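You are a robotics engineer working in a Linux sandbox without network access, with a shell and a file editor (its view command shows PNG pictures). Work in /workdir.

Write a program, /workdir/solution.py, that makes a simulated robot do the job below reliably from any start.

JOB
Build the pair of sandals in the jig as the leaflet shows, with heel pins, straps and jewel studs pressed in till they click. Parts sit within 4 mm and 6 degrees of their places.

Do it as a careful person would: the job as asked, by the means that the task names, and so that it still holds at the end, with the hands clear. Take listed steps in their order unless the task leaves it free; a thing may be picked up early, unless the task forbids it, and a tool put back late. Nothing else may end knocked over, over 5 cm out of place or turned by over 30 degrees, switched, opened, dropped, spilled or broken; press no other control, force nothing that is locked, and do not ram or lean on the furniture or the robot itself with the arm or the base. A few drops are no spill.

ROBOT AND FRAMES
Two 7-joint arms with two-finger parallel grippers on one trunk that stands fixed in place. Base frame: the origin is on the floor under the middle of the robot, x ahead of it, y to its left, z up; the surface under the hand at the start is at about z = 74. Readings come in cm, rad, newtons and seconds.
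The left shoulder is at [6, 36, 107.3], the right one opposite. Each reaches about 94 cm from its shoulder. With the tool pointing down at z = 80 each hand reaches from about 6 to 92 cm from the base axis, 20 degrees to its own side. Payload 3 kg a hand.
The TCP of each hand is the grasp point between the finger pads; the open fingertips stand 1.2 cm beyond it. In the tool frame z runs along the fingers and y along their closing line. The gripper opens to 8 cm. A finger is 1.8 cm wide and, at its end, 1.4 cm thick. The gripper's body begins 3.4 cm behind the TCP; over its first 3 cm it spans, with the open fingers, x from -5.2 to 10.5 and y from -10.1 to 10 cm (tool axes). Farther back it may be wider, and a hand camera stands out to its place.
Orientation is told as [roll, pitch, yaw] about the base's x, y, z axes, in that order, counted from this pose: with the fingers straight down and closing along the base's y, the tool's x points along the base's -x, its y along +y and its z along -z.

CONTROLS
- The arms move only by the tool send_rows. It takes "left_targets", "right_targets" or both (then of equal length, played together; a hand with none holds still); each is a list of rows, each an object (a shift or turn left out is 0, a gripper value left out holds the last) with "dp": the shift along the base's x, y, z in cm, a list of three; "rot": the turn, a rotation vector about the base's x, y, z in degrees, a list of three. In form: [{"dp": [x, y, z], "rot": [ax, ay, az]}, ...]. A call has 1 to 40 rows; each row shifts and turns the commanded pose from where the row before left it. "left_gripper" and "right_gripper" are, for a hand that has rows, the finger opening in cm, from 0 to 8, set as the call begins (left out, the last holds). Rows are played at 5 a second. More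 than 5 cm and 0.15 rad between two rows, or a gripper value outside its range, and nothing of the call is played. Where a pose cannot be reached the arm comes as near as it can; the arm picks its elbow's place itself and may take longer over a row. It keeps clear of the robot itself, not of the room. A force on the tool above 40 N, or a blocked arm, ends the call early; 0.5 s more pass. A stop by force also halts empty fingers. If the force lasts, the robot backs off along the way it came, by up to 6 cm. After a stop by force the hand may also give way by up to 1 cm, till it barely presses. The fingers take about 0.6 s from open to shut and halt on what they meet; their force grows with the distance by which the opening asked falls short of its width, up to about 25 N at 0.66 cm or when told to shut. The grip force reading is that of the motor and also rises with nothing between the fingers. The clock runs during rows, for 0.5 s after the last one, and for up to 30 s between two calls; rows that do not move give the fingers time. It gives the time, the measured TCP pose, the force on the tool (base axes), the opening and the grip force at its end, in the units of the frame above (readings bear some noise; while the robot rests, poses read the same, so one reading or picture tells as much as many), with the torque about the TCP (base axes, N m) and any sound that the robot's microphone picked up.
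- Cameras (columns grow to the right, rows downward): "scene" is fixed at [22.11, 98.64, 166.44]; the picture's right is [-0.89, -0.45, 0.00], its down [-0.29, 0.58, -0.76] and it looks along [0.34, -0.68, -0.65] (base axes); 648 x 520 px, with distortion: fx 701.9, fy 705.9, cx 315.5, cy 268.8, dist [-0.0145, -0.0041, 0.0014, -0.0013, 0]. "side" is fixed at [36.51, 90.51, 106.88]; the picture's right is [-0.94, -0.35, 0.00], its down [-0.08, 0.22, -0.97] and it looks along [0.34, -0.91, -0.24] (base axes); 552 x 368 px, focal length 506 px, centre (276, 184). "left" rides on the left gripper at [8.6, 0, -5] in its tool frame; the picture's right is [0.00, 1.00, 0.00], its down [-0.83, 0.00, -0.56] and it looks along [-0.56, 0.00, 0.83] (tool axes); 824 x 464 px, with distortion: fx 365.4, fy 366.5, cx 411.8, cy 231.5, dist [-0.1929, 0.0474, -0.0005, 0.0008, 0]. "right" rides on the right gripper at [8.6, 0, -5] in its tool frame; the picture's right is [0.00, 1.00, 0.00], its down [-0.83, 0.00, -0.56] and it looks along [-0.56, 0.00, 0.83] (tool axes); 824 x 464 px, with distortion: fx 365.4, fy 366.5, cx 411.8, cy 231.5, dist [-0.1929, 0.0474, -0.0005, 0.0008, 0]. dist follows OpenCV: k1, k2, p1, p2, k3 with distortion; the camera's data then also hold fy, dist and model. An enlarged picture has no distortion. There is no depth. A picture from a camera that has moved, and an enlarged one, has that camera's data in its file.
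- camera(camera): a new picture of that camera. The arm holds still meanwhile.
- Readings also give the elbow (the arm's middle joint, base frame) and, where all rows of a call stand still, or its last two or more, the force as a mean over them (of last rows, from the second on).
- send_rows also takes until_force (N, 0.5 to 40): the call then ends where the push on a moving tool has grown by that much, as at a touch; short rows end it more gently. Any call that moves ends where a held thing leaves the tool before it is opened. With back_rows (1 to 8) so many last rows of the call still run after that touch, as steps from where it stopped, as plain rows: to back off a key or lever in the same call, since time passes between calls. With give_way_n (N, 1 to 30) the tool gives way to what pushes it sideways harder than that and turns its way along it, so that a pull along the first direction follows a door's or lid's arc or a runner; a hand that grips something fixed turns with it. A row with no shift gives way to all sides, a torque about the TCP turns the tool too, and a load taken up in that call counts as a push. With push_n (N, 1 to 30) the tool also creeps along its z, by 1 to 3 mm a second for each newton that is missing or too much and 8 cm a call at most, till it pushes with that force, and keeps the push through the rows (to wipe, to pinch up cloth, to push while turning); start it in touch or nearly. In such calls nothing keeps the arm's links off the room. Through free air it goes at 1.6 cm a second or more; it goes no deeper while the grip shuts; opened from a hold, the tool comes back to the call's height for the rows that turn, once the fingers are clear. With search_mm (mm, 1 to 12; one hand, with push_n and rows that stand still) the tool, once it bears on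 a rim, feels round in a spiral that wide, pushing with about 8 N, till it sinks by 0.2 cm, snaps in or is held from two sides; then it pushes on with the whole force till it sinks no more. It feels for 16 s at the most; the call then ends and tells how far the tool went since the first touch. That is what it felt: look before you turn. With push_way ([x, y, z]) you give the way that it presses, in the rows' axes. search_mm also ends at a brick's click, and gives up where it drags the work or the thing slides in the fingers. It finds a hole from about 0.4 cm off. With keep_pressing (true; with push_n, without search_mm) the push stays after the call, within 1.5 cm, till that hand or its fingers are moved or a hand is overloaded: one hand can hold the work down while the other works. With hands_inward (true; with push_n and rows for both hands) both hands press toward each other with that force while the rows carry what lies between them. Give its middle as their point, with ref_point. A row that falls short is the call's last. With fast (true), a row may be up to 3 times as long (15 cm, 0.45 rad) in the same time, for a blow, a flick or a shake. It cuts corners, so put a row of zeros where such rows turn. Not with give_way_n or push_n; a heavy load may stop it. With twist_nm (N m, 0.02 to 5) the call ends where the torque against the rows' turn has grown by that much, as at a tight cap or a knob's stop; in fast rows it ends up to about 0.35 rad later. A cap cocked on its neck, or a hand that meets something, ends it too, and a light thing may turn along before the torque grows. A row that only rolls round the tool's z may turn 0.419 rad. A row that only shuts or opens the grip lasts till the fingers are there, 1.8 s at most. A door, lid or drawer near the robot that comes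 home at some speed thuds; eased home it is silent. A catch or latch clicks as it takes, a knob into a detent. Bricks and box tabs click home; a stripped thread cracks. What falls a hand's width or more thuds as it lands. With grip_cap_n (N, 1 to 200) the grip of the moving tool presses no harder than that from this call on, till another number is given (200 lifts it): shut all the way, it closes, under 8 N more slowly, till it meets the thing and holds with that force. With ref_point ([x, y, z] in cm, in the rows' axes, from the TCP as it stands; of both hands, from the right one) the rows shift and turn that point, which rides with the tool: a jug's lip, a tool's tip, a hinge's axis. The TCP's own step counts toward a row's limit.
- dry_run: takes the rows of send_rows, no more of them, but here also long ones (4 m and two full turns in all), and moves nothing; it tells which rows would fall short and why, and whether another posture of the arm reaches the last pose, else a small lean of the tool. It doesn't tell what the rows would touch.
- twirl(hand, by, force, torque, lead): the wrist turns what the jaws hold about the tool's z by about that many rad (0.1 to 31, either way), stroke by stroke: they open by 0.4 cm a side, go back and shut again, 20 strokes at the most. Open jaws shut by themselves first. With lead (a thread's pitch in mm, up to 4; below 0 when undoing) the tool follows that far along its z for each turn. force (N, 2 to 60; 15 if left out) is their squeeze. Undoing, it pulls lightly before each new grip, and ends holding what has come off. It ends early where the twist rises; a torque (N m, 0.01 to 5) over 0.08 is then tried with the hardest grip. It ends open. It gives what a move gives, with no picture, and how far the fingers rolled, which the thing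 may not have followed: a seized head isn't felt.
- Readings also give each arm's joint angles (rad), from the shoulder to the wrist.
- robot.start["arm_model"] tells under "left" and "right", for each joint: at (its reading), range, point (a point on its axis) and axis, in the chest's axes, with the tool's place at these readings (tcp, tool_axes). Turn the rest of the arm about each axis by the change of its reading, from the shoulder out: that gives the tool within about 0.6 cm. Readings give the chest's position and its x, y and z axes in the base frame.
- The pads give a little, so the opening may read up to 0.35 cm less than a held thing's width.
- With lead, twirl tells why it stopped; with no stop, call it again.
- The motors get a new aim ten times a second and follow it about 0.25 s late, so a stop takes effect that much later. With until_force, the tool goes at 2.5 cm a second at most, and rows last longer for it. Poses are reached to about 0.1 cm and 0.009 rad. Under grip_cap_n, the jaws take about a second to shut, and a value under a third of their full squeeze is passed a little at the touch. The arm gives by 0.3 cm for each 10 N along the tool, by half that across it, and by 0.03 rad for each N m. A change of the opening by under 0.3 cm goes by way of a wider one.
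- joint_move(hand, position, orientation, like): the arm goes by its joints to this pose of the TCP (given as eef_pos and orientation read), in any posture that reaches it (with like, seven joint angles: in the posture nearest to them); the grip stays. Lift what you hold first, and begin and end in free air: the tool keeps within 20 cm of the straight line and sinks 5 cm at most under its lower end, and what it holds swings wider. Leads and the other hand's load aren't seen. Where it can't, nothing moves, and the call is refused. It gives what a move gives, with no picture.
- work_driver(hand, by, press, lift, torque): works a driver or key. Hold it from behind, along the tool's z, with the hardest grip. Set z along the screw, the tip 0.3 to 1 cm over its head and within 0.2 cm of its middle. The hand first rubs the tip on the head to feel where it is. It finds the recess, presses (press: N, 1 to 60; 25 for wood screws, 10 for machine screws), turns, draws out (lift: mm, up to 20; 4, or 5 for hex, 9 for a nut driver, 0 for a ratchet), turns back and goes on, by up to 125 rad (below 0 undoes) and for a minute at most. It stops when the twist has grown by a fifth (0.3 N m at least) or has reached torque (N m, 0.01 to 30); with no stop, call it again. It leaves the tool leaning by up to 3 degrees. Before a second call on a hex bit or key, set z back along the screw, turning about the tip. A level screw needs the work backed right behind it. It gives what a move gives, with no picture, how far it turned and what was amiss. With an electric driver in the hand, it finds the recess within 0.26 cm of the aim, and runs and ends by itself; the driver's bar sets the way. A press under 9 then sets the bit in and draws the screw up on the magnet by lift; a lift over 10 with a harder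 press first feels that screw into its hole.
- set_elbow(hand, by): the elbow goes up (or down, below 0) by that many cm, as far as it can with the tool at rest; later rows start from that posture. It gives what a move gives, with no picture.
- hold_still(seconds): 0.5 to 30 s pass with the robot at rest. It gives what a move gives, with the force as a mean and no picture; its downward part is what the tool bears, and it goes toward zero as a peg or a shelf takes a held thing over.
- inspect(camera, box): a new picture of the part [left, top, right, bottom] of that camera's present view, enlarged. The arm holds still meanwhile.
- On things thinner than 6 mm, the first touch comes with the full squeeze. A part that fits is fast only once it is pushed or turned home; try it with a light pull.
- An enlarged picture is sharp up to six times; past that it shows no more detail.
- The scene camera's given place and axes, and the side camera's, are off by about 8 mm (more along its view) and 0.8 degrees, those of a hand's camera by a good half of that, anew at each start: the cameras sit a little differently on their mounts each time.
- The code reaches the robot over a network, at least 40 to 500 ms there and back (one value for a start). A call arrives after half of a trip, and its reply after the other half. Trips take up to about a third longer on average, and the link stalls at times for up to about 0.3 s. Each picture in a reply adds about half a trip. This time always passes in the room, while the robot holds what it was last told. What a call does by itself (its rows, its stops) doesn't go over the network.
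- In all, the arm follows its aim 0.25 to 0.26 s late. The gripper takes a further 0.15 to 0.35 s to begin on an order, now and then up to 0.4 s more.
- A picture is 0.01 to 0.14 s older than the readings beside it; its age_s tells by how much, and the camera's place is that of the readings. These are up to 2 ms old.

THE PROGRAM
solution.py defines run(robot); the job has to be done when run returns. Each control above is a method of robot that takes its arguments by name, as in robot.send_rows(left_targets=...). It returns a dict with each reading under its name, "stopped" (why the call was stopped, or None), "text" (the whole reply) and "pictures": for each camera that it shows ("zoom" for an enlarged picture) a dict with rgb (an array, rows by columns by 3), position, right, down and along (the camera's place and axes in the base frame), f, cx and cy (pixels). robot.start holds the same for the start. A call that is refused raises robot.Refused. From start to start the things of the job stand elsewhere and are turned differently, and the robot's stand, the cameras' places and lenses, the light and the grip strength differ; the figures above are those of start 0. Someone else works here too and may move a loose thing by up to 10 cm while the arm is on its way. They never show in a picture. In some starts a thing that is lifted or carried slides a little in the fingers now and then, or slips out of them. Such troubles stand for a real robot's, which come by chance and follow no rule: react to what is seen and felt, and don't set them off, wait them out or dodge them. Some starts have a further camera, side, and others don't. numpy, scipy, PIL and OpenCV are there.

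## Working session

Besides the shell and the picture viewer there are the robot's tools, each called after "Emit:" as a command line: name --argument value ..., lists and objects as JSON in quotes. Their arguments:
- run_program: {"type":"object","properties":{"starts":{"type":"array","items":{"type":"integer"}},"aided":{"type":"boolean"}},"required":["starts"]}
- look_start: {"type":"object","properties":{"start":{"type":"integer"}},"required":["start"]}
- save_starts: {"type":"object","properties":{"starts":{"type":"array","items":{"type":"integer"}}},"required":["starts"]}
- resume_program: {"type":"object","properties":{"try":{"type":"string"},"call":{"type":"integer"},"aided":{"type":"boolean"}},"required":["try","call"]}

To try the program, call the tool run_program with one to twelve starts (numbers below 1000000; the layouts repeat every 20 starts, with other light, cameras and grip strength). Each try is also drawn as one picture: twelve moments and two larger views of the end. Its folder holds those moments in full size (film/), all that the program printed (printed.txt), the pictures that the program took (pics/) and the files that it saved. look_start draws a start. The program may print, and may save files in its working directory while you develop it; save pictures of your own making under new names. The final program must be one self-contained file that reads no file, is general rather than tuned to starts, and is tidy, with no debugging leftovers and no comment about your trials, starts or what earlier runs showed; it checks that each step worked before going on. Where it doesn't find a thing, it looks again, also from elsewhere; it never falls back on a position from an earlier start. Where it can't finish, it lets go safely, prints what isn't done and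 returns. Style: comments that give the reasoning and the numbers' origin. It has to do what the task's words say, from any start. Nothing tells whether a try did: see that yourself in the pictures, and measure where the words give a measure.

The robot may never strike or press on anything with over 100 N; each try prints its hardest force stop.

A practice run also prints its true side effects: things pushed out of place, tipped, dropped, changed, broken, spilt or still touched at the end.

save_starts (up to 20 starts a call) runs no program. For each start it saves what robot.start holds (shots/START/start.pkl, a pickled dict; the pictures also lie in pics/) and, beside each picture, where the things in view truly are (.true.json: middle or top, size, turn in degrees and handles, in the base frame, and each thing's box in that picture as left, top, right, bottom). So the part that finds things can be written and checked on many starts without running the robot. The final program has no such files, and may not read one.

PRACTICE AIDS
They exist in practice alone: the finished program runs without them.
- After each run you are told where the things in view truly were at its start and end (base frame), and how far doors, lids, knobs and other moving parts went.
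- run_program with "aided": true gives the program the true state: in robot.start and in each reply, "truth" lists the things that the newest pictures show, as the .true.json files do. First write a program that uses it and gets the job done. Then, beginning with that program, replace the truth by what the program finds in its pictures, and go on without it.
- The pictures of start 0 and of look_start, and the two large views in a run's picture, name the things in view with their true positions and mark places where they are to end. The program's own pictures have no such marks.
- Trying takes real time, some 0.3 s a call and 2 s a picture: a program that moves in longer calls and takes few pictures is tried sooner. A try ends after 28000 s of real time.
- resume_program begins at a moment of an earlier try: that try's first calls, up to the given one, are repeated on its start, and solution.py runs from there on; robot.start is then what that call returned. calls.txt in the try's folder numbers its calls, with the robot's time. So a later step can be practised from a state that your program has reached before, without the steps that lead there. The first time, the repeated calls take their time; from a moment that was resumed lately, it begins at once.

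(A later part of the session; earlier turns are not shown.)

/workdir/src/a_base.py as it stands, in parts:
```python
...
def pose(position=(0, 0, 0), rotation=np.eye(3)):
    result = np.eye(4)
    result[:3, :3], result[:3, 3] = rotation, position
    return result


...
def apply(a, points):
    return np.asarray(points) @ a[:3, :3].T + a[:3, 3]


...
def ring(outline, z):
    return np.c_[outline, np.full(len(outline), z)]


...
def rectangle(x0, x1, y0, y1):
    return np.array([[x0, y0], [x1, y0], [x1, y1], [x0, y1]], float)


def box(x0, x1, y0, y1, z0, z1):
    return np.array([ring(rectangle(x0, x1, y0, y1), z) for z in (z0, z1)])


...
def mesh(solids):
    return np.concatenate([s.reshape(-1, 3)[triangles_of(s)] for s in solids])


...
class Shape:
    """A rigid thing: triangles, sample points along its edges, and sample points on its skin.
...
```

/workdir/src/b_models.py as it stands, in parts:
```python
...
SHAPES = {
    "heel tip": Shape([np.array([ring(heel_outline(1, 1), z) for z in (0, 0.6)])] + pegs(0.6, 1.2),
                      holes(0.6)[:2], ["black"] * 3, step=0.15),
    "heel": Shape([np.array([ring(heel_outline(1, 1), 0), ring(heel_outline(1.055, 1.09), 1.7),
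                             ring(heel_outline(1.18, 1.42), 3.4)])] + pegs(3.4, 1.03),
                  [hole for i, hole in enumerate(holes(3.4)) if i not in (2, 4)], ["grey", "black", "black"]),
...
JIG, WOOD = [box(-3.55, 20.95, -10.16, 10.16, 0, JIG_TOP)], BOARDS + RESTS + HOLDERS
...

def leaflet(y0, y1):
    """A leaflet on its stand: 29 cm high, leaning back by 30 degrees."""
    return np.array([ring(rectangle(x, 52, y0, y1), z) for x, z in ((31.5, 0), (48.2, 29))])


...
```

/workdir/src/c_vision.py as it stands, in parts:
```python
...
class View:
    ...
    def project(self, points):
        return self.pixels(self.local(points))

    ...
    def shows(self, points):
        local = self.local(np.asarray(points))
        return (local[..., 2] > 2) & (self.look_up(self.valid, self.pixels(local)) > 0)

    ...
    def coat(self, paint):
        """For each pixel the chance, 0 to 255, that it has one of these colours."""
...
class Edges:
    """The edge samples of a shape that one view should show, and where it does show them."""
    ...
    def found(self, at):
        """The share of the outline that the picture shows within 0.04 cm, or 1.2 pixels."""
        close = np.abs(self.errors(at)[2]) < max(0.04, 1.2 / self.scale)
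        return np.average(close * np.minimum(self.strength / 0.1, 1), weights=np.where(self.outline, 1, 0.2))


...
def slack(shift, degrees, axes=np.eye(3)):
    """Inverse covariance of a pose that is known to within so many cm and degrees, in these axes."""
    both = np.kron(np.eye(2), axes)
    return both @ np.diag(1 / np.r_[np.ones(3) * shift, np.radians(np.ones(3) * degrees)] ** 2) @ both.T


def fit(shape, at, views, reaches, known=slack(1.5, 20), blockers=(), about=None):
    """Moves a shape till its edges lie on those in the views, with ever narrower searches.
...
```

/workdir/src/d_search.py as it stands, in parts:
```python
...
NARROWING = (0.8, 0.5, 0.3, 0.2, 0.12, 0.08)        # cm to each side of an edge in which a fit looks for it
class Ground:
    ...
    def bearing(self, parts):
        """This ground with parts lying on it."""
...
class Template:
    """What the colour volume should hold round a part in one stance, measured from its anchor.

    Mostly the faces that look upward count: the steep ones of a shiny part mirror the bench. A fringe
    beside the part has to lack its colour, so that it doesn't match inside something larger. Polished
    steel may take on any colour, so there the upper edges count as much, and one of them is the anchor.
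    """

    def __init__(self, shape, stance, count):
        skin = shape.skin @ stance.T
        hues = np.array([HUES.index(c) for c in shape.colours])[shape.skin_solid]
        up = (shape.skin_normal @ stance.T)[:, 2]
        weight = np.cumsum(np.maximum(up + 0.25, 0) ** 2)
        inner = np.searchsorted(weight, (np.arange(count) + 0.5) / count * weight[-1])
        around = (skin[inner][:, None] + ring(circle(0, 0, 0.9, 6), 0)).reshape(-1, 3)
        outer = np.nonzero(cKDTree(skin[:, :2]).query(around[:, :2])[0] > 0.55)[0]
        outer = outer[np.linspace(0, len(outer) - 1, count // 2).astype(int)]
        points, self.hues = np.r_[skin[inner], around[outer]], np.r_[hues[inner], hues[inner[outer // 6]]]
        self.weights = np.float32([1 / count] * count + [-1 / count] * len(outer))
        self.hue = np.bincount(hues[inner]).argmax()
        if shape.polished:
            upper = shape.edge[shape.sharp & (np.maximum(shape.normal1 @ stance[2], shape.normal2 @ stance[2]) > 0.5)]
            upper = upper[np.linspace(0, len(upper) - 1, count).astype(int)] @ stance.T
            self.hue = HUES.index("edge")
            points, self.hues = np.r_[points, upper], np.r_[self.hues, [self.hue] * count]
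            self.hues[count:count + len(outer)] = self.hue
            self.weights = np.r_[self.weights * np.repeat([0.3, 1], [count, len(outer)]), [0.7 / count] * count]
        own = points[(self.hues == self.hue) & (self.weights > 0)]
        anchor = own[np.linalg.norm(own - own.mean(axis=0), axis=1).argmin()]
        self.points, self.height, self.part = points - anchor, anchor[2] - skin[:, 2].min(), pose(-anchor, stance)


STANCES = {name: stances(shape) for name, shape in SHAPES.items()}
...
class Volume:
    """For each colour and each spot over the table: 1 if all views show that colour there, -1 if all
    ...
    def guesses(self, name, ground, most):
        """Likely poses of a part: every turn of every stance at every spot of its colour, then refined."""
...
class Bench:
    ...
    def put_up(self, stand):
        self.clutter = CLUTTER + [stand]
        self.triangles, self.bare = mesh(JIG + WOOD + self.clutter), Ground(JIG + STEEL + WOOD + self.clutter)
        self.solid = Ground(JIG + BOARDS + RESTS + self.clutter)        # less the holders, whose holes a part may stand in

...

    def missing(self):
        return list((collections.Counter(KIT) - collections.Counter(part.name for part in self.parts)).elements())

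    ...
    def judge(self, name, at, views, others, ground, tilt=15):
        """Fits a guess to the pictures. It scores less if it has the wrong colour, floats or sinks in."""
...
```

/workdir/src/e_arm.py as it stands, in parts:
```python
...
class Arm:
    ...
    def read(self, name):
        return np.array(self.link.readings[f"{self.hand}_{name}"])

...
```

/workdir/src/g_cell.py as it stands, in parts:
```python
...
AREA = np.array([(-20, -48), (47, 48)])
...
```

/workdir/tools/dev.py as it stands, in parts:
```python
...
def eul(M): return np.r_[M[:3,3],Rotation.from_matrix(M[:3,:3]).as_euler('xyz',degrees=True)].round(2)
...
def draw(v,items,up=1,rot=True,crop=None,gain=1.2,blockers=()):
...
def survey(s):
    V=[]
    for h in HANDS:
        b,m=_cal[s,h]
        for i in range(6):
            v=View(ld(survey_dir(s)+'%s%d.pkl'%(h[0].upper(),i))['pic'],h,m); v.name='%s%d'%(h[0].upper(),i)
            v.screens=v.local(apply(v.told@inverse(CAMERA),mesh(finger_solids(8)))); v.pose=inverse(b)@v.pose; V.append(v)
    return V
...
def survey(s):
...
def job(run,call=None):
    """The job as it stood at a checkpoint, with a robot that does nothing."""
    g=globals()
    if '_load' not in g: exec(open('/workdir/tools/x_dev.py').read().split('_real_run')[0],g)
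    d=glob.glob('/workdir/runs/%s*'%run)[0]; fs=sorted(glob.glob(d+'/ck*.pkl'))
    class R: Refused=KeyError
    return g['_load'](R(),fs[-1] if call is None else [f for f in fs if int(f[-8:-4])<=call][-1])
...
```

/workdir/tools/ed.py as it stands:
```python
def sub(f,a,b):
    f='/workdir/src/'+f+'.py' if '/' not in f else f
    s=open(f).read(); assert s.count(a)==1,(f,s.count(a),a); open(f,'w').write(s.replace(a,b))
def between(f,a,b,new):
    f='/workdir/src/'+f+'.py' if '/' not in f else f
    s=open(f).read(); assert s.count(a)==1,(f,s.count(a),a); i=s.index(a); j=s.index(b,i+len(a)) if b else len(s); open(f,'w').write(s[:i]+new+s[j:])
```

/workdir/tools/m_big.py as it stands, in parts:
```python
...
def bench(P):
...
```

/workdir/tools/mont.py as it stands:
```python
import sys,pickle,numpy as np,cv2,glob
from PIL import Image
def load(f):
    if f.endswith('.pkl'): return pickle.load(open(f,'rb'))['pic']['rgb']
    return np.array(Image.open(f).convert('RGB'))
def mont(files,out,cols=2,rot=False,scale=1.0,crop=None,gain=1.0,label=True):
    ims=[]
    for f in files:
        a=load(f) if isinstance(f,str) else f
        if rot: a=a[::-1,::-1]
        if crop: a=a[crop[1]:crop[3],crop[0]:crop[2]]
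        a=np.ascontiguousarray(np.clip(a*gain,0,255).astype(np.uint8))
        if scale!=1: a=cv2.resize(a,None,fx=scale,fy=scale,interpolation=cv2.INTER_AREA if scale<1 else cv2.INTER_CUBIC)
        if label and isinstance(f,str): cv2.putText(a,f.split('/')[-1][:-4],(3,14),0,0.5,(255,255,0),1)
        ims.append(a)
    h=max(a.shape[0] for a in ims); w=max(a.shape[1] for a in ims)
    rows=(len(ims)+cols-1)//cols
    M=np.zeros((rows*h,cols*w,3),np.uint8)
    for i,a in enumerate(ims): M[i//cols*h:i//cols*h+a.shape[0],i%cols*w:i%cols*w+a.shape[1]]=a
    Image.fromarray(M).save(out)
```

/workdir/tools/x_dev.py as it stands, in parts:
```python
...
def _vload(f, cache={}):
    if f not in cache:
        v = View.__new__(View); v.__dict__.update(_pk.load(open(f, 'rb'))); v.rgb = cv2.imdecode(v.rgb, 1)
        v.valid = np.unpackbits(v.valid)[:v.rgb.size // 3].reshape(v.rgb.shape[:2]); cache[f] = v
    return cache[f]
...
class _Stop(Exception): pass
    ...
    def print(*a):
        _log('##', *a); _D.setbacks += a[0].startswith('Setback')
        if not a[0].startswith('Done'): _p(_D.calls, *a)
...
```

```bash
cd /workdir/tools; export OMP_NUM_THREADS=1 PYTHONPATH=$PYTHONPATH:/workdir/tools; grep -h calibrated ../runs/0{13,14,15,16,17,22}*/log.txt | sed -E 's/.*leaf/leaf/' | tr '\n' ' '; ls -d ../runs/0{13,14,15,16,17,22}* | tr '\n' ' '; cat > /tmp/a.py <<'E'
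from dev import *
import dev
for run in ['022_start50','022_start51','022_start52','022_start54','017_start43','017_start45','016_start46']:
    j=job(run,100); B=j.bench
    d='/workdir/runs/%s/'%run
    V=[dev._vload(d+'v%03d.pkl'%i) for i in range(1,22)]
    print(run,B.clutter[-1][0,:,1].min(),B.clutter[-1][0,:,1].max())
    shape = Shape([leaflet(-21, 21)], colours=["grey"], step=0.5)
    known = slack((0.7, 0.7, 0.01), (0.01, 0.01, 2))
    for y in np.arange(-4.8, 5, 1.2):
        r=fit(shape, pose((0, y, 0)), V, (0.8, 0.5, 0.3, 0.2, 0.12), known, [mesh(WOOD)])
        print('   ',round(y,1),eul(r[0]),round(r[1],2),round(r[2],2))
E
python /tmp/a.py
```

```text
leaf 2.2 leaf 0.0 leaf -0.0 leaf 0.0 leaf 0.0 leaf 1.8 leaf 1.7 leaf -0.0 leaf -0.0 leaf 2.2 leaf 1.8 leaf 0.0 leaf 0.0 leaf -0.0 leaf 0.0 leaf 0.0 leaf -0.6 leaf 0.0 leaf 0.0 leaf -3.3 ../runs/013_start21 ../runs/013_start25 ../runs/013_start26 ../runs/013_start27 ../runs/014_start21 ../runs/015_start20 ../runs/015_start24 ../runs/015_start31 ../runs/015_start33 ../runs/016_start40 ../runs/016_start41 ../runs/016_start44 ../runs/016_start46 ../runs/017_start42 ../runs/017_start43 ../runs/017_start45 ../runs/017_start48 ../runs/022_start50 ../runs/022_start51 ../runs/022_start52 ../runs/022_start54 022_start50 -22.069948206043332 20.852434467349326
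    -4.8 [-0.41 -4.15 -0.   -0.    0.   -0.81] 0.11 0.32
    -3.6 [-0.63 -2.65 -0.    0.   -0.   -0.9 ] 0.12 0.32
    -2.4 [-0.13 -2.09  0.    0.    0.   -0.34] 0.19 0.32
    -1.2 [ 0.68 -0.85 -0.01 -0.   -0.    0.34] 0.43 0.5
    0.0 [ 0.68 -0.85 -0.01 -0.   -0.    0.35] 0.43 0.5
    1.2 [ 0.01  1.26 -0.    0.   -0.   -0.01] 0.15 0.33
    2.4 [-0.03  3.01  0.   -0.    0.   -0.7 ] 0.12 0.33
    3.6 [-0.44  4.51  0.   -0.   -0.   -0.89] 0.14 0.32
    4.8 [-0.24  4.59  0.   -0.    0.    0.16] 0.17 0.33
022_start51 -25.0 25.0
    -4.8 [-0.28 -4.64  0.   -0.   -0.   -0.13] 0.15 0.34
    -3.6 [-0.13 -3.88  0.    0.   -0.    0.69] 0.14 0.34
    -2.4 [-0.29 -2.28  0.   -0.    0.   -0.05] 0.14 0.33
    -1.2 [ 0.12 -1.06  0.   -0.   -0.   -0.04] 0.12 0.33
    0.0 [-0.14 -0.83  0.    0.    0.    1.38] 0.12 0.32
    1.2 [ 0.77  2.46 -0.   -0.   -0.   -0.96] 0.41 0.52
    2.4 [ 0.77  2.45 -0.   -0.   -0.   -0.95] 0.41 0.52
    3.6 [-0.19  3.45  0.    0.   -0.    0.08] 0.15 0.33
    4.8 [ 0.24  5.27  0.   -0.    0.   -0.49] 0.17 0.33
022_start52 -21.404732979870175 21.40639500402349
    -4.8 [ 1.11 -5.16  0.01 -0.    0.    0.51] 0.4 0.44
    -3.6 [ 1.11 -3.65  0.   -0.    0.    0.38] 0.4 0.45
    -2.4 [ 1.09 -2.3   0.   -0.    0.    0.38] 0.41 0.44
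    -1.2 [ 0.93 -1.51  0.   -0.    0.    0.84] 0.44 0.43
    0.0 [ 0.1   0.02  0.01  0.    0.   -0.03] 0.6 0.33
    1.2 [ 0.72  1.6   0.01 -0.   -0.   -1.96] 0.44 0.44
    2.4 [ 1.06  2.6   0.   -0.    0.   -0.29] 0.45 0.46
    3.6 [ 1.03  3.18  0.   -0.    0.    0.3 ] 0.44 0.47
    4.8 [ 0.84  4.05 -0.   -0.   -0.    0.73] 0.45 0.45Traceback (most recent call last):
  File "/tmp/a.py", line 4, in <module>
    j=job(run,100); B=j.bench
  File "/workdir/tools/dev.py", line 67, in job
    return g['_load'](R(),fs[-1] if call is None else [f for f in fs if int(f[-8:-4])<=call][-1])
                                                      ~~~~~~~~~~~~~~~~~~~~~~~~~~~~~~~~~~~~~~^^^^
IndexError: list index out of range
```

```bash
cd /workdir/tools; export OMP_NUM_THREADS=1 PYTHONPATH=$PYTHONPATH:/workdir/tools; cat > /tmp/a.py <<'E'
from dev import *
import dev
ims=[]
for run,y in [('022_start51',2.4),('022_start50',-1)]:
    j=job(run,200); B=j.bench
    d='/workdir/runs/%s/'%run
    V=[dev._vload(d+'v%03d.pkl'%i) for i in range(1,23)]
    shape = Shape([leaflet(-21, 21)], colours=["grey"], step=0.5)
    known = slack((0.7, 0.7, 0.01), (0.01, 0.01, 2))
    r=fit(shape, pose((0, y, 0)), V, (0.8, 0.5, 0.3, 0.2, 0.12), known, [mesh(WOOD)]); print(eul(r[0]),r[1:])
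    E=sorted([(Edges(v,shape,r[0],[mesh(WOOD)]).seen,i) for i,v in enumerate(V)])[::-1][:4]
    ims+=[draw(V[i],[(Shape([leaflet(-21, 21)],step=0.25),r[0])]) for _,i in E]
mont(ims[:6],'/workdir/view/a.png',2,scale=0.9)
E
python /tmp/a.py
```

```text
[ 0.77  2.43 -0.   -0.   -0.   -0.95] (np.float64(0.41338018853553443), np.float64(0.5237709718515009))
[ 0.68 -0.87 -0.01 -0.   -0.    0.36] (np.float64(0.4391769493822112), np.float64(0.49682503295006))
```

View /workdir/view/a.png

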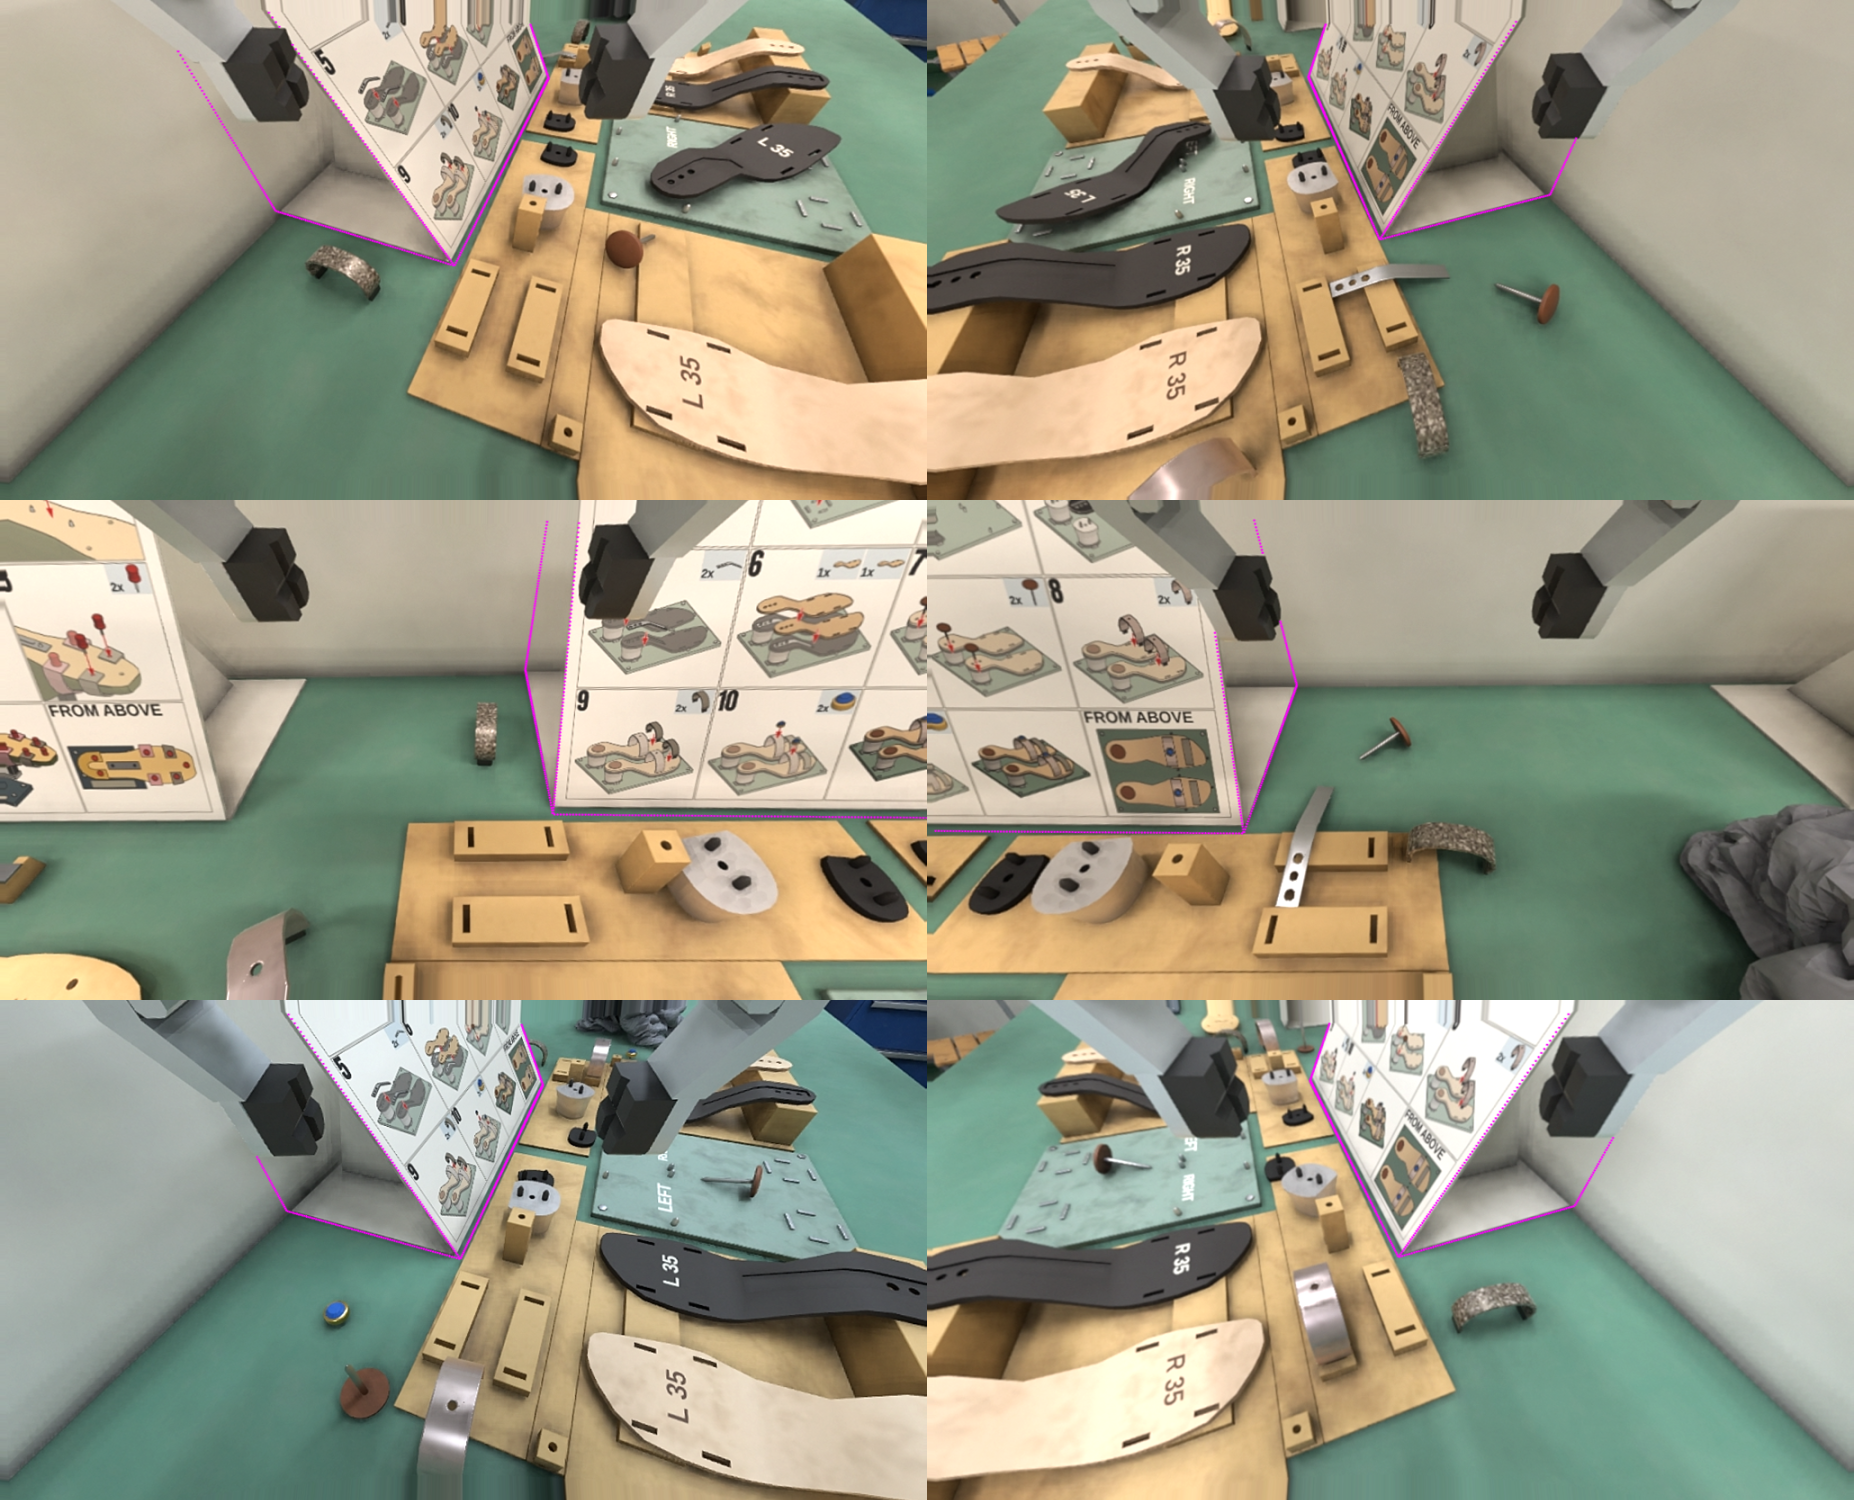

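```bash
cd /workdir/tools; export OMP_NUM_THREADS=1 PYTHONPATH=$PYTHONPATH:/workdir/tools; cat > /tmp/a.py <<'E'
from dev import *
import dev
exec(open('/workdir/tools/x_dev.py').read().split('_real_run')[0])
def stand(x0,half,x1,t,back,foot):
    return Shape([np.array([ring(rectangle(x,x+t,-half,half),z) for x,z in ((x0,0),(x1,29))]),box(x0,back,-half,half,0,foot)],colours=['grey']*2,step=0.5)
S={}
for run,y in [('022_start51',2.4),('022_start50',-1),('022_start54',-3.3)]:
    V=[_vload('/workdir/runs/%s/v%03d.pkl'%(run,i)) for i in range(1,23)]
    S[run]=([v for v in V if Edges(v,stand(32,21,48.7,.4,52,.2),pose((0,y,0)),[mesh(WOOD)]).seen>30],y)
known = slack((0.7, 0.7, 0.01), (0.01, 0.01, 2))
def sc(p,show=False):
    sh=stand(*p); r=[fit(sh,pose((0,y,0)),V,(0.8,0.5,0.3,0.2,0.12),known,[mesh(WOOD)]) for V,y in S.values()]
    if show: print([(eul(x[0]),round(x[1],2)) for x in r])
    return np.mean([x[1] for x in r])
p=np.array([32.4,21,49,.4,52,.2]); best=sc(p,1); t=time.time()
for st in (0.4,0.2,0.1):
  for k in range(6):
    for s in (1,-1):
        while time.time()-t<450:
            q=p.copy(); q[k]+=s*st*(1 if k in(0,2,4) else .5)
            if q[k]<0.02: break
            v=sc(q)
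            if v>best+0.002: p,best=q,v; print(p,best)
            else: break
sc(p,1)
E
python /tmp/a.py
```

```text
[(array([ 0.71,  2.46,  0.01, -0.  ,  0.  , -0.91]), np.float64(0.49)), (array([ 0.67, -0.98,  0.01, -0.  ,  0.  ,  0.51]), np.float64(0.51)), (array([-0.09, -3.45,  0.01,  0.  ,  0.  ,  0.11]), np.float64(0.53))]
[32.8 21.  49.   0.4 52.   0.2] 0.5174390312158301
[33.2 21.  49.   0.4 52.   0.2] 0.5361779792237588
[33.2 21.  48.6  0.4 52.   0.2] 0.5540990151749164
[33.2 21.  48.2  0.4 52.   0.2] 0.5654123918988515
[33.2 21.  47.8  0.4 52.   0.2] 0.5677208207189051
[33.2 21.  47.8  0.2 52.   0.2] 0.5739323779195554
[33.  21.  47.8  0.2 52.   0.2] 0.5887549964661797
[33.  21.  48.   0.2 52.   0.2] 0.5914602984717391
[33.  21.  48.   0.1 52.   0.2] 0.59370877730597
[33.  21.  48.   0.1 52.   0.1] 0.6053950894261232
[33.   20.95 48.    0.1  52.    0.1 ] 0.6111294272748062
[(array([ 0.11,  2.37,  0.02, -0.  ,  0.  , -0.87]), np.float64(0.6)), (array([ 0.07, -0.99,  0.02, -0.  ,  0.  ,  0.47]), np.float64(0.61)), (array([-0.68, -3.4 ,  0.01,  0.  ,  0.  ,  0.13]), np.float64(0.63))]
```

```bash
cd /workdir/tools; export OMP_NUM_THREADS=1 PYTHONPATH=$PYTHONPATH:/workdir/tools; python - <<'E'
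from ed import *
sub('b_models','''def leaflet(y0, y1):
    """A leaflet on its stand: 29 cm high, leaning back by 30 degrees."""
    return np.array([ring(rectangle(x, 52, y0, y1), z) for x, z in ((31.5, 0), (48.2, 29))])
''','''def leaflet(y0, y1, spare=1.5):
    """The room taken by a leaflet that leans back on its stand, 29 cm high, with so many cm to spare at its foot."""
    return np.array([ring(rectangle(x, 52, y0, y1), z) for x, z in ((33 - spare, 0), (47.7, 29))])


LEAFLET = Shape([np.array([ring(rectangle(x, x + 0.1, -21, 21), z) for x, z in ((33, 0), (48, 29))]),
                 box(33, 52, -21, 21, 0, 0.1)], colours=["grey"] * 2, step=0.5)
''')
between('d_search','        shape = Shape([leaflet(-21, 21)]','    def missing(self):','''        known = slack((0.7, 0.7, 0.01), (0.01, 0.01, 2))
        at, score, _ = max((fit(LEAFLET, pose((0, y, 0)), views, NARROWING[:5], known, [mesh(WOOD)])
                            for y in np.arange(-4.8, 5, 1.2)), key=lambda found: found[1])
        if score > 0.35:        # the right place scores about 0.6, and others under 0.25
            self.put_up(apply(at, leaflet(-21.3, 21.3, 0.4)))

''')
E
cat ed.py; sed -n '/def find_leaflet/,/def others/p' ../src/d_search.py
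cat > /tmp/a.py <<'E'
from dev import *
exec(open('/workdir/tools/x_dev.py').read().split('_real_run')[0])
for s in range(20):
    V=survey(s); known = slack((0.7, 0.7, 0.01), (0.01, 0.01, 2))
    r=[fit(LEAFLET, pose((0, y, 0)), V, NARROWING[:5], known, [mesh(WOOD)]) for y in np.arange(-4.8, 5, 1.2)]
    b=max(r,key=lambda x:x[1]); print(s,len(V),eul(b[0]),np.round([x[1] for x in r],2),flush=True)
E
timeout 560 python /tmp/a.py
```

```text
def sub(f,a,b):
    f='/workdir/src/'+f+'.py' if '/' not in f else f
    s=open(f).read(); assert s.count(a)==1,(f,s.count(a),a); open(f,'w').write(s.replace(a,b))
def between(f,a,b,new):
    f='/workdir/src/'+f+'.py' if '/' not in f else f
    s=open(f).read(); assert s.count(a)==1,(f,s.count(a),a); i=s.index(a); j=s.index(b,i+len(a)) if b else len(s); open(f,'w').write(s[:i]+new+s[j:])
    def find_leaflet(self, views):
        """The leaflet behind the jig isn't fixed to the racks; till it is found it is taken to be wider."""
        known = slack((0.7, 0.7, 0.01), (0.01, 0.01, 2))
        at, score, _ = max((fit(LEAFLET, pose((0, y, 0)), views, NARROWING[:5], known, [mesh(WOOD)])
                            for y in np.arange(-4.8, 5, 1.2)), key=lambda found: found[1])
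        if score > 0.35:        # the right place scores about 0.6, and others under 0.25
            self.put_up(apply(at, leaflet(-21.3, 21.3, 0.4)))

    def missing(self):
        return list((collections.Counter(KIT) - collections.Counter(part.name for part in self.parts)).elements())

    def others(self, *parts):
0 12 [-0.87 -0.03  0.   -0.   -0.    0.05] [0.38 0.38 0.4  0.43 0.75 0.46 0.4  0.39 0.42]
1 12 [-0.3   2.78  0.   -0.    0.   -0.79] [0.43 0.45 0.45 0.47 0.48 0.58 0.59 0.56 0.49]
2 12 [-0.85  0.03  0.01  0.    0.   -0.02] [0.32 0.38 0.37 0.42 0.7  0.4  0.38 0.39 0.38]
3 12 [-0.85 -0.02 -0.   -0.   -0.   -0.  ] [0.63 0.67 0.67 0.43 0.82 0.74 0.39 0.39 0.4 ]
4 12 [-0.52  2.25  0.    0.    0.   -0.6 ] [0.45 0.48 0.48 0.49 0.49 0.58 0.58 0.49 0.48]
5 12 [-0.84  0.1  -0.01  0.   -0.   -0.03] [0.42 0.43 0.69 0.45 0.77 0.73 0.67 0.67 0.66]
6 12 [-0.85  0.08 -0.   -0.   -0.   -0.02] [0.34 0.4  0.39 0.47 0.72 0.39 0.43 0.45 0.44]
7 12 [-0.85 -0.02 -0.   -0.   -0.    0.01] [0.39 0.39 0.4  0.42 0.78 0.44 0.41 0.4  0.41]
8 12 [-0.85 -0.02  0.   -0.   -0.    0.01] [0.61 0.6  0.61 0.66 0.76 0.68 0.61 0.61 0.61]
9 12 [-0.84  0.   -0.01 -0.   -0.    0.01] [0.42 0.42 0.43 0.72 0.77 0.48 0.68 0.68 0.43]
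10 12 [-0.12 -0.96  0.01  0.    0.    0.43] [0.47 0.48 0.49 0.6  0.6  0.49 0.48 0.48 0.47]
11 12 [-0.07  2.33  0.01  0.    0.   -0.87] [0.46 0.46 0.48 0.48 0.49 0.59 0.58 0.5  0.49]
12 12 [-0.85 -0.05 -0.01  0.   -0.    0.01] [0.33 0.41 0.41 0.46 0.75 0.38 0.42 0.42 0.41]
13 12 [-0.78  0.22  0.01  0.    0.   -0.31] [0.38 0.4  0.41 0.42 0.6  0.46 0.4  0.36 0.35]
14 12 [-0.89 -3.37 -0.    0.   -0.    0.13] [0.39 0.75 0.74 0.35 0.35 0.56 0.34 0.32 0.31]
15 12 [-0.25 -1.65  0.01  0.    0.   -0.37] [0.46 0.47 0.61 0.61 0.48 0.45 0.47 0.46 0.44]
16 12 [-0.83  0.02 -0.    0.   -0.   -0.03] [0.58 0.59 0.6  0.63 0.73 0.65 0.61 0.45 0.55]
17 12 [-0.85  0.08 -0.01  0.   -0.   -0.01] [0.65 0.66 0.67 0.73 0.78 0.73 0.67 0.66 0.66]
18 12 [-0.83  0.09 -0.    0.   -0.   -0.05] [0.59 0.59 0.6  0.65 0.73 0.66 0.6  0.61 0.61]
19 12 [-0.86 -0.08 -0.01 -0.   -0.    0.02] [0.41 0.4  0.43 0.38 0.79 0.5  0.34 0.34 0.41]
```

```bash
cd /workdir/tools; export OMP_NUM_THREADS=1 PYTHONPATH=$PYTHONPATH:/workdir/tools; python - <<'E'
from ed import *
sub('b_models','def leaflet(y0, y1, spare=1.5):','def leaflet(y0, y1, spare=1.0):')
sub('b_models','((33 - spare, 0), (47.7, 29))','((32.5 - spare, 0), (47.3, 29))')
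sub('b_models','((33, 0), (48, 29))]),\n                 box(33, 52,','((32.5, 0), (47.5, 29))]),\n                 box(32.5, 52,')
sub('d_search','if score > 0.35:        # the right place scores about 0.6, and others under 0.25','if score > 0.4:        # where it really stands it scores 0.6 to 0.8')
E
cat > /tmp/a.py <<'E'
from dev import *
j=job('022_start54',620); B=j.bench
import dev
d='/workdir/runs/022_start54/'
V=[dev._vload(d+'v%03d.pkl'%i) for i in range(179,201)]
c=np.array([24.5,21.8,1.3]); sh=SHAPES['low strap']
print([eul(pose(rotation=s)) for s in STANCES['low strap']])
W=[v for v in V if v.shows(c[None])[0]]
W.sort(key=lambda v:np.linalg.norm(v.pose[:3,3]-c))
ims=[]
for v in W[:6]:
    p=v.project(c); r=90
    im=cv2.getRectSubPix(v.rgb,(2*r,2*r),tuple(map(float,p))); ims.append(cv2.resize(im,None,fx=2.5,fy=2.5,interpolation=cv2.INTER_CUBIC)[::-1,::-1])
    im=cv2.getRectSubPix(v.coat(('grey',)),(2*r,2*r),tuple(map(float,p))); ims.append(np.dstack([cv2.resize(im,None,fx=2.5,fy=2.5)[::-1,::-1]]*3))
mont(ims,'/workdir/view/a.png',4)
E
python /tmp/a.py
```

```text
[array([0., 0., 0., 0., 0., 0.]), array([  0.,   0.,   0.,   0., -90.,   0.]), array([  0.,   0.,   0., 180.,   0., 180.])]<sys>:0: UserWarning: Gimbal lock detected. Setting third angle to zero since it is not possible to uniquely determine all angles.
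```

View /workdir/view/a.png

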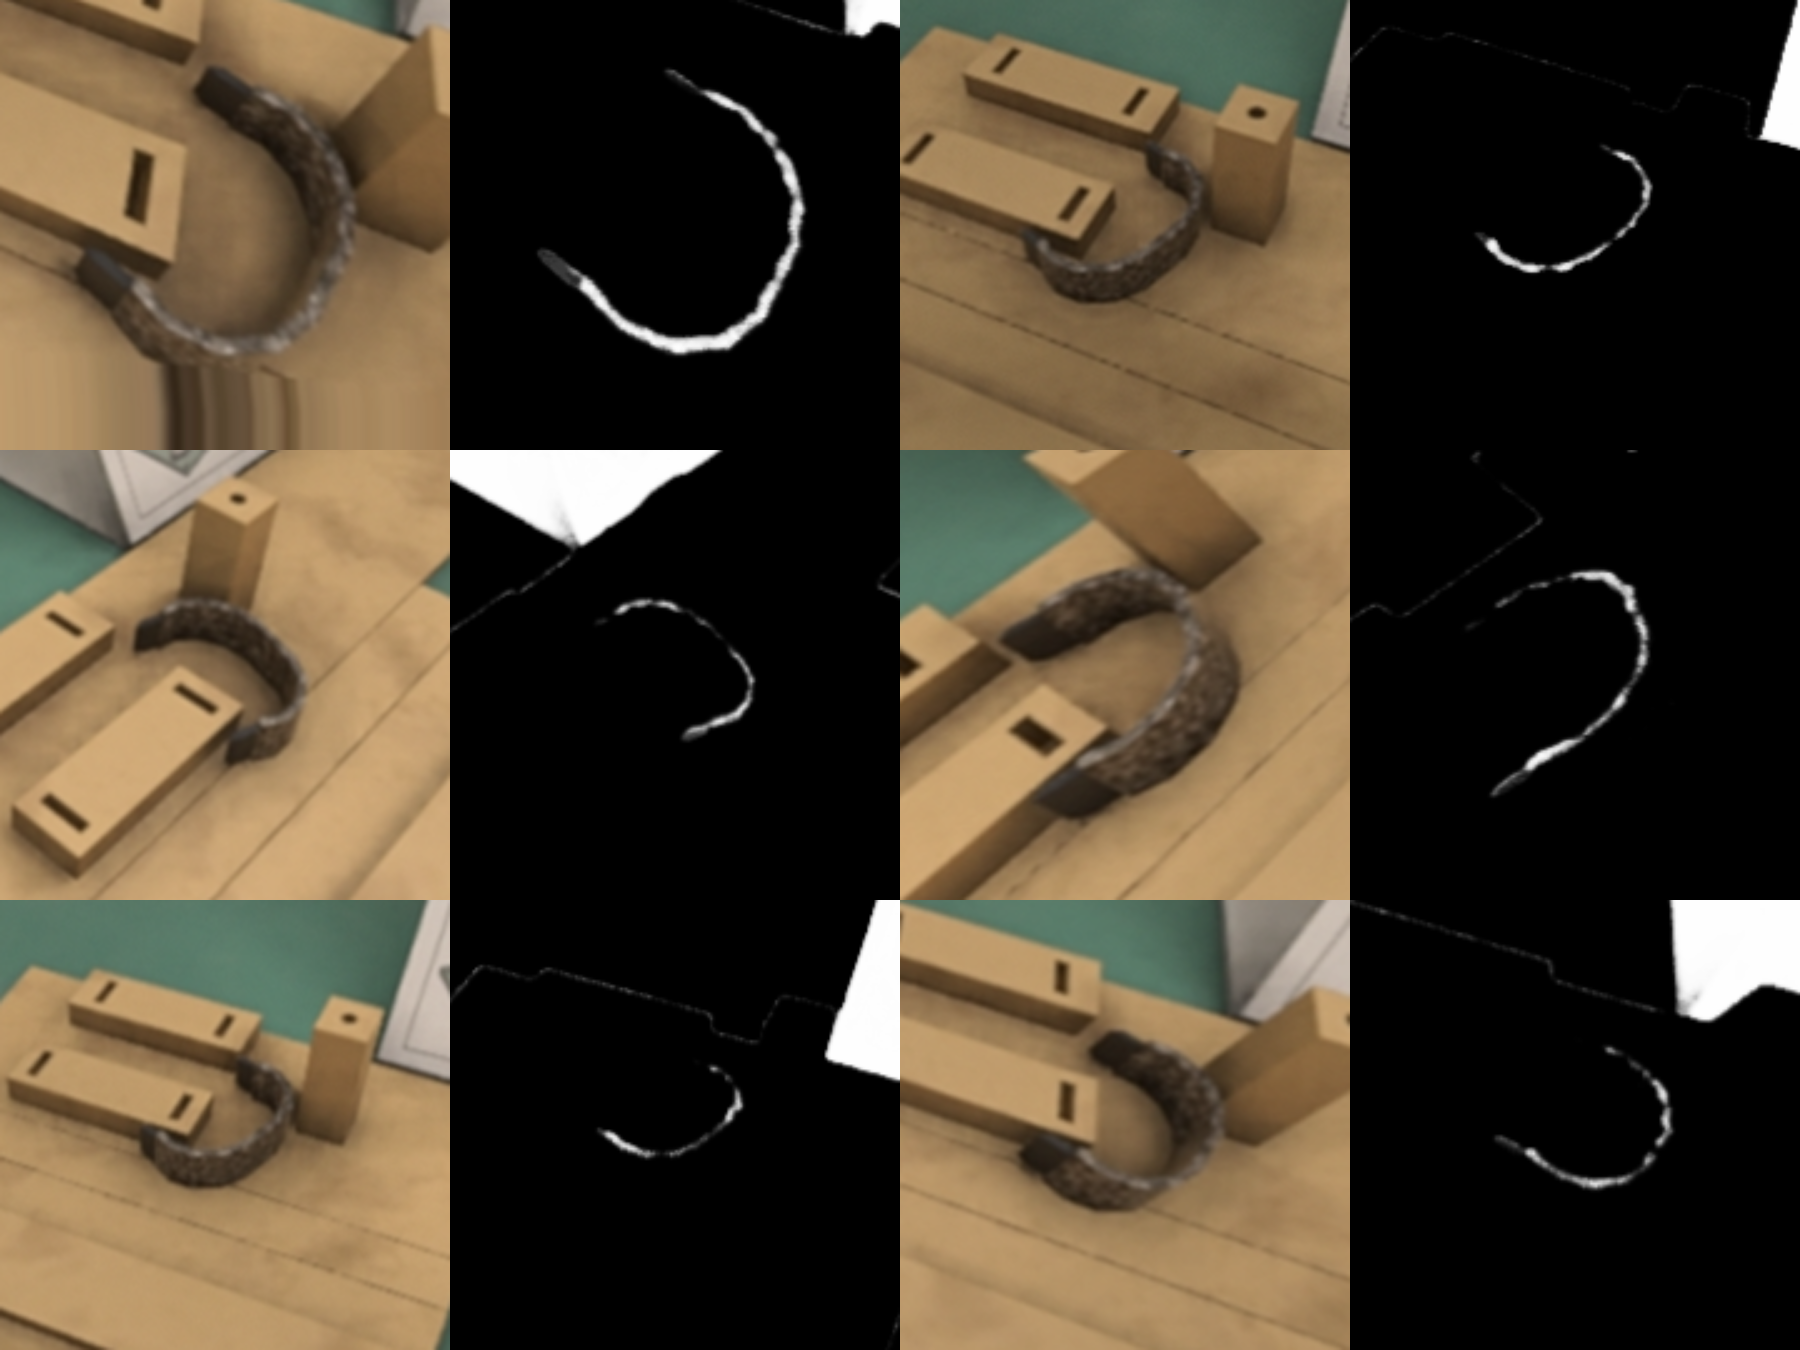

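```bash
cd /workdir/tools; export OMP_NUM_THREADS=1 PYTHONPATH=$PYTHONPATH:/workdir/tools; python - <<'E'
from ed import *
sub('d_search','''steel may take on any colour, so there the upper edges count as much, and one of them is the anchor.''','''steel may take on any colour, and a strap on its side turns only a thin rim upward. There the upper
    edges count as much, and one of them is the anchor.''')
sub('d_search','        if shape.polished:\n            upper','        if shape.polished or (up > 0.3).mean() < 0.1:\n            upper')
E
cat > /tmp/a.py <<'E'
from dev import *
for n,sh in SHAPES.items():
    print(n,[round(((sh.skin_normal@s.T)[:,2]>0.3).mean(),2) for s in STANCES[n]])
j=job('022_start54',620); B=j.bench
import dev
d='/workdir/runs/022_start54/'
for rng in (range(179,201),range(1,23),range(201,222)):
    V=[dev._vload(d+'v%03d.pkl'%i) for i in rng]
    parts=B.parts if rng[0]>1 else job('022_start54',104).bench.parts
    vol=Volume(V,*AREA,B,parts); g=B.bare.bearing(parts)
    for at in vol.guesses('low strap',g,5):
        p=B.judge('low strap',at,V,parts,g); print(eul(at),eul(p.at),round(p.score,2))
    print()
E
python /tmp/a.py 2>&1 | grep -v Gimbal
```

```text
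heel tip [np.float64(0.36), np.float64(0.44), np.float64(0.44), np.float64(0.46), np.float64(0.11), np.float64(0.11), np.float64(0.12), np.float64(0.12)]
heel [np.float64(0.25), np.float64(0.24), np.float64(0.2), np.float64(0.2), np.float64(0.34), np.float64(0.34), np.float64(0.22), np.float64(0.27), np.float64(0.27), np.float64(0.4), np.float64(0.41)]
left sole [np.float64(0.45), np.float64(0.45), np.float64(0.45), np.float64(0.5), np.float64(0.5), np.float64(0.05), np.float64(0.05), np.float64(0.5), np.float64(0.05), np.float64(0.05), np.float64(0.16)]
right sole [np.float64(0.45), np.float64(0.45), np.float64(0.45), np.float64(0.5), np.float64(0.5), np.float64(0.05), np.float64(0.05), np.float64(0.5), np.float64(0.05), np.float64(0.05), np.float64(0.16)]
shank [np.float64(0.45), np.float64(0.46), np.float64(0.45), np.float64(0.05), np.float64(0.05), np.float64(0.45)]
left footbed [np.float64(0.46), np.float64(0.46), np.float64(0.46), np.float64(0.5), np.float64(0.5), np.float64(0.04), np.float64(0.49), np.float64(0.04), np.float64(0.04), np.float64(0.04), np.float64(0.15)]
right footbed [np.float64(0.46), np.float64(0.46), np.float64(0.46), np.float64(0.5), np.float64(0.5), np.float64(0.04), np.float64(0.5), np.float64(0.04), np.float64(0.04), np.float64(0.04), np.float64(0.15)]
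pin [np.float64(0.32), np.float64(0.33), np.float64(0.42)]
tall strap [np.float64(0.24), np.float64(0.05), np.float64(0.24)]
low strap [np.float64(0.33), np.float64(0.06), np.float64(0.31)]
stud [np.float64(0.41), np.float64(0.34), np.float64(0.43), np.float64(0.41), np.float64(0.19)]

[ 3.32 -5.83 -0.26 -1.38 16.65  5.92] [ 3.9  -5.72 -0.19 -1.96 13.95  4.41] 0.15
[  15.16   16.7     3.57 -162.94  -27.16  170.17] [  15.07   16.6     3.65 -164.24  -21.08  178.57] 0.23
[   4.93   -5.6     4.72 -174.24  -16.44  178.48] [   4.95   -5.86    4.69 -169.04  -20.09  178.56] 0.19
[  15.     15.69   -0.13   19.38   26.51 -169.35] [  14.84   15.41   -0.08   27.13   25.11 -168.73] 0.09
[   4.06   -5.04   -0.29   -0.17   -1.98 -172.39] [   3.97   -4.99   -0.38   -0.84  -10.94 -174.37] 0.21

[ 24.81  22.49  -0.73 -17.79 -78.13  91.88] [ 24.81  22.49  -0.73 -17.79 -78.13  91.88] 0
[ 24.57  21.94  -0.46   9.64 -60.5   77.  ] [ 24.82  22.43   0.76  -3.54 -77.2   76.52] 0.4
[ 24.83  22.67   1.14 -28.86 -87.68  97.84] [ 24.8   22.68   1.31 -12.27 -89.59  82.07] 0.78
```

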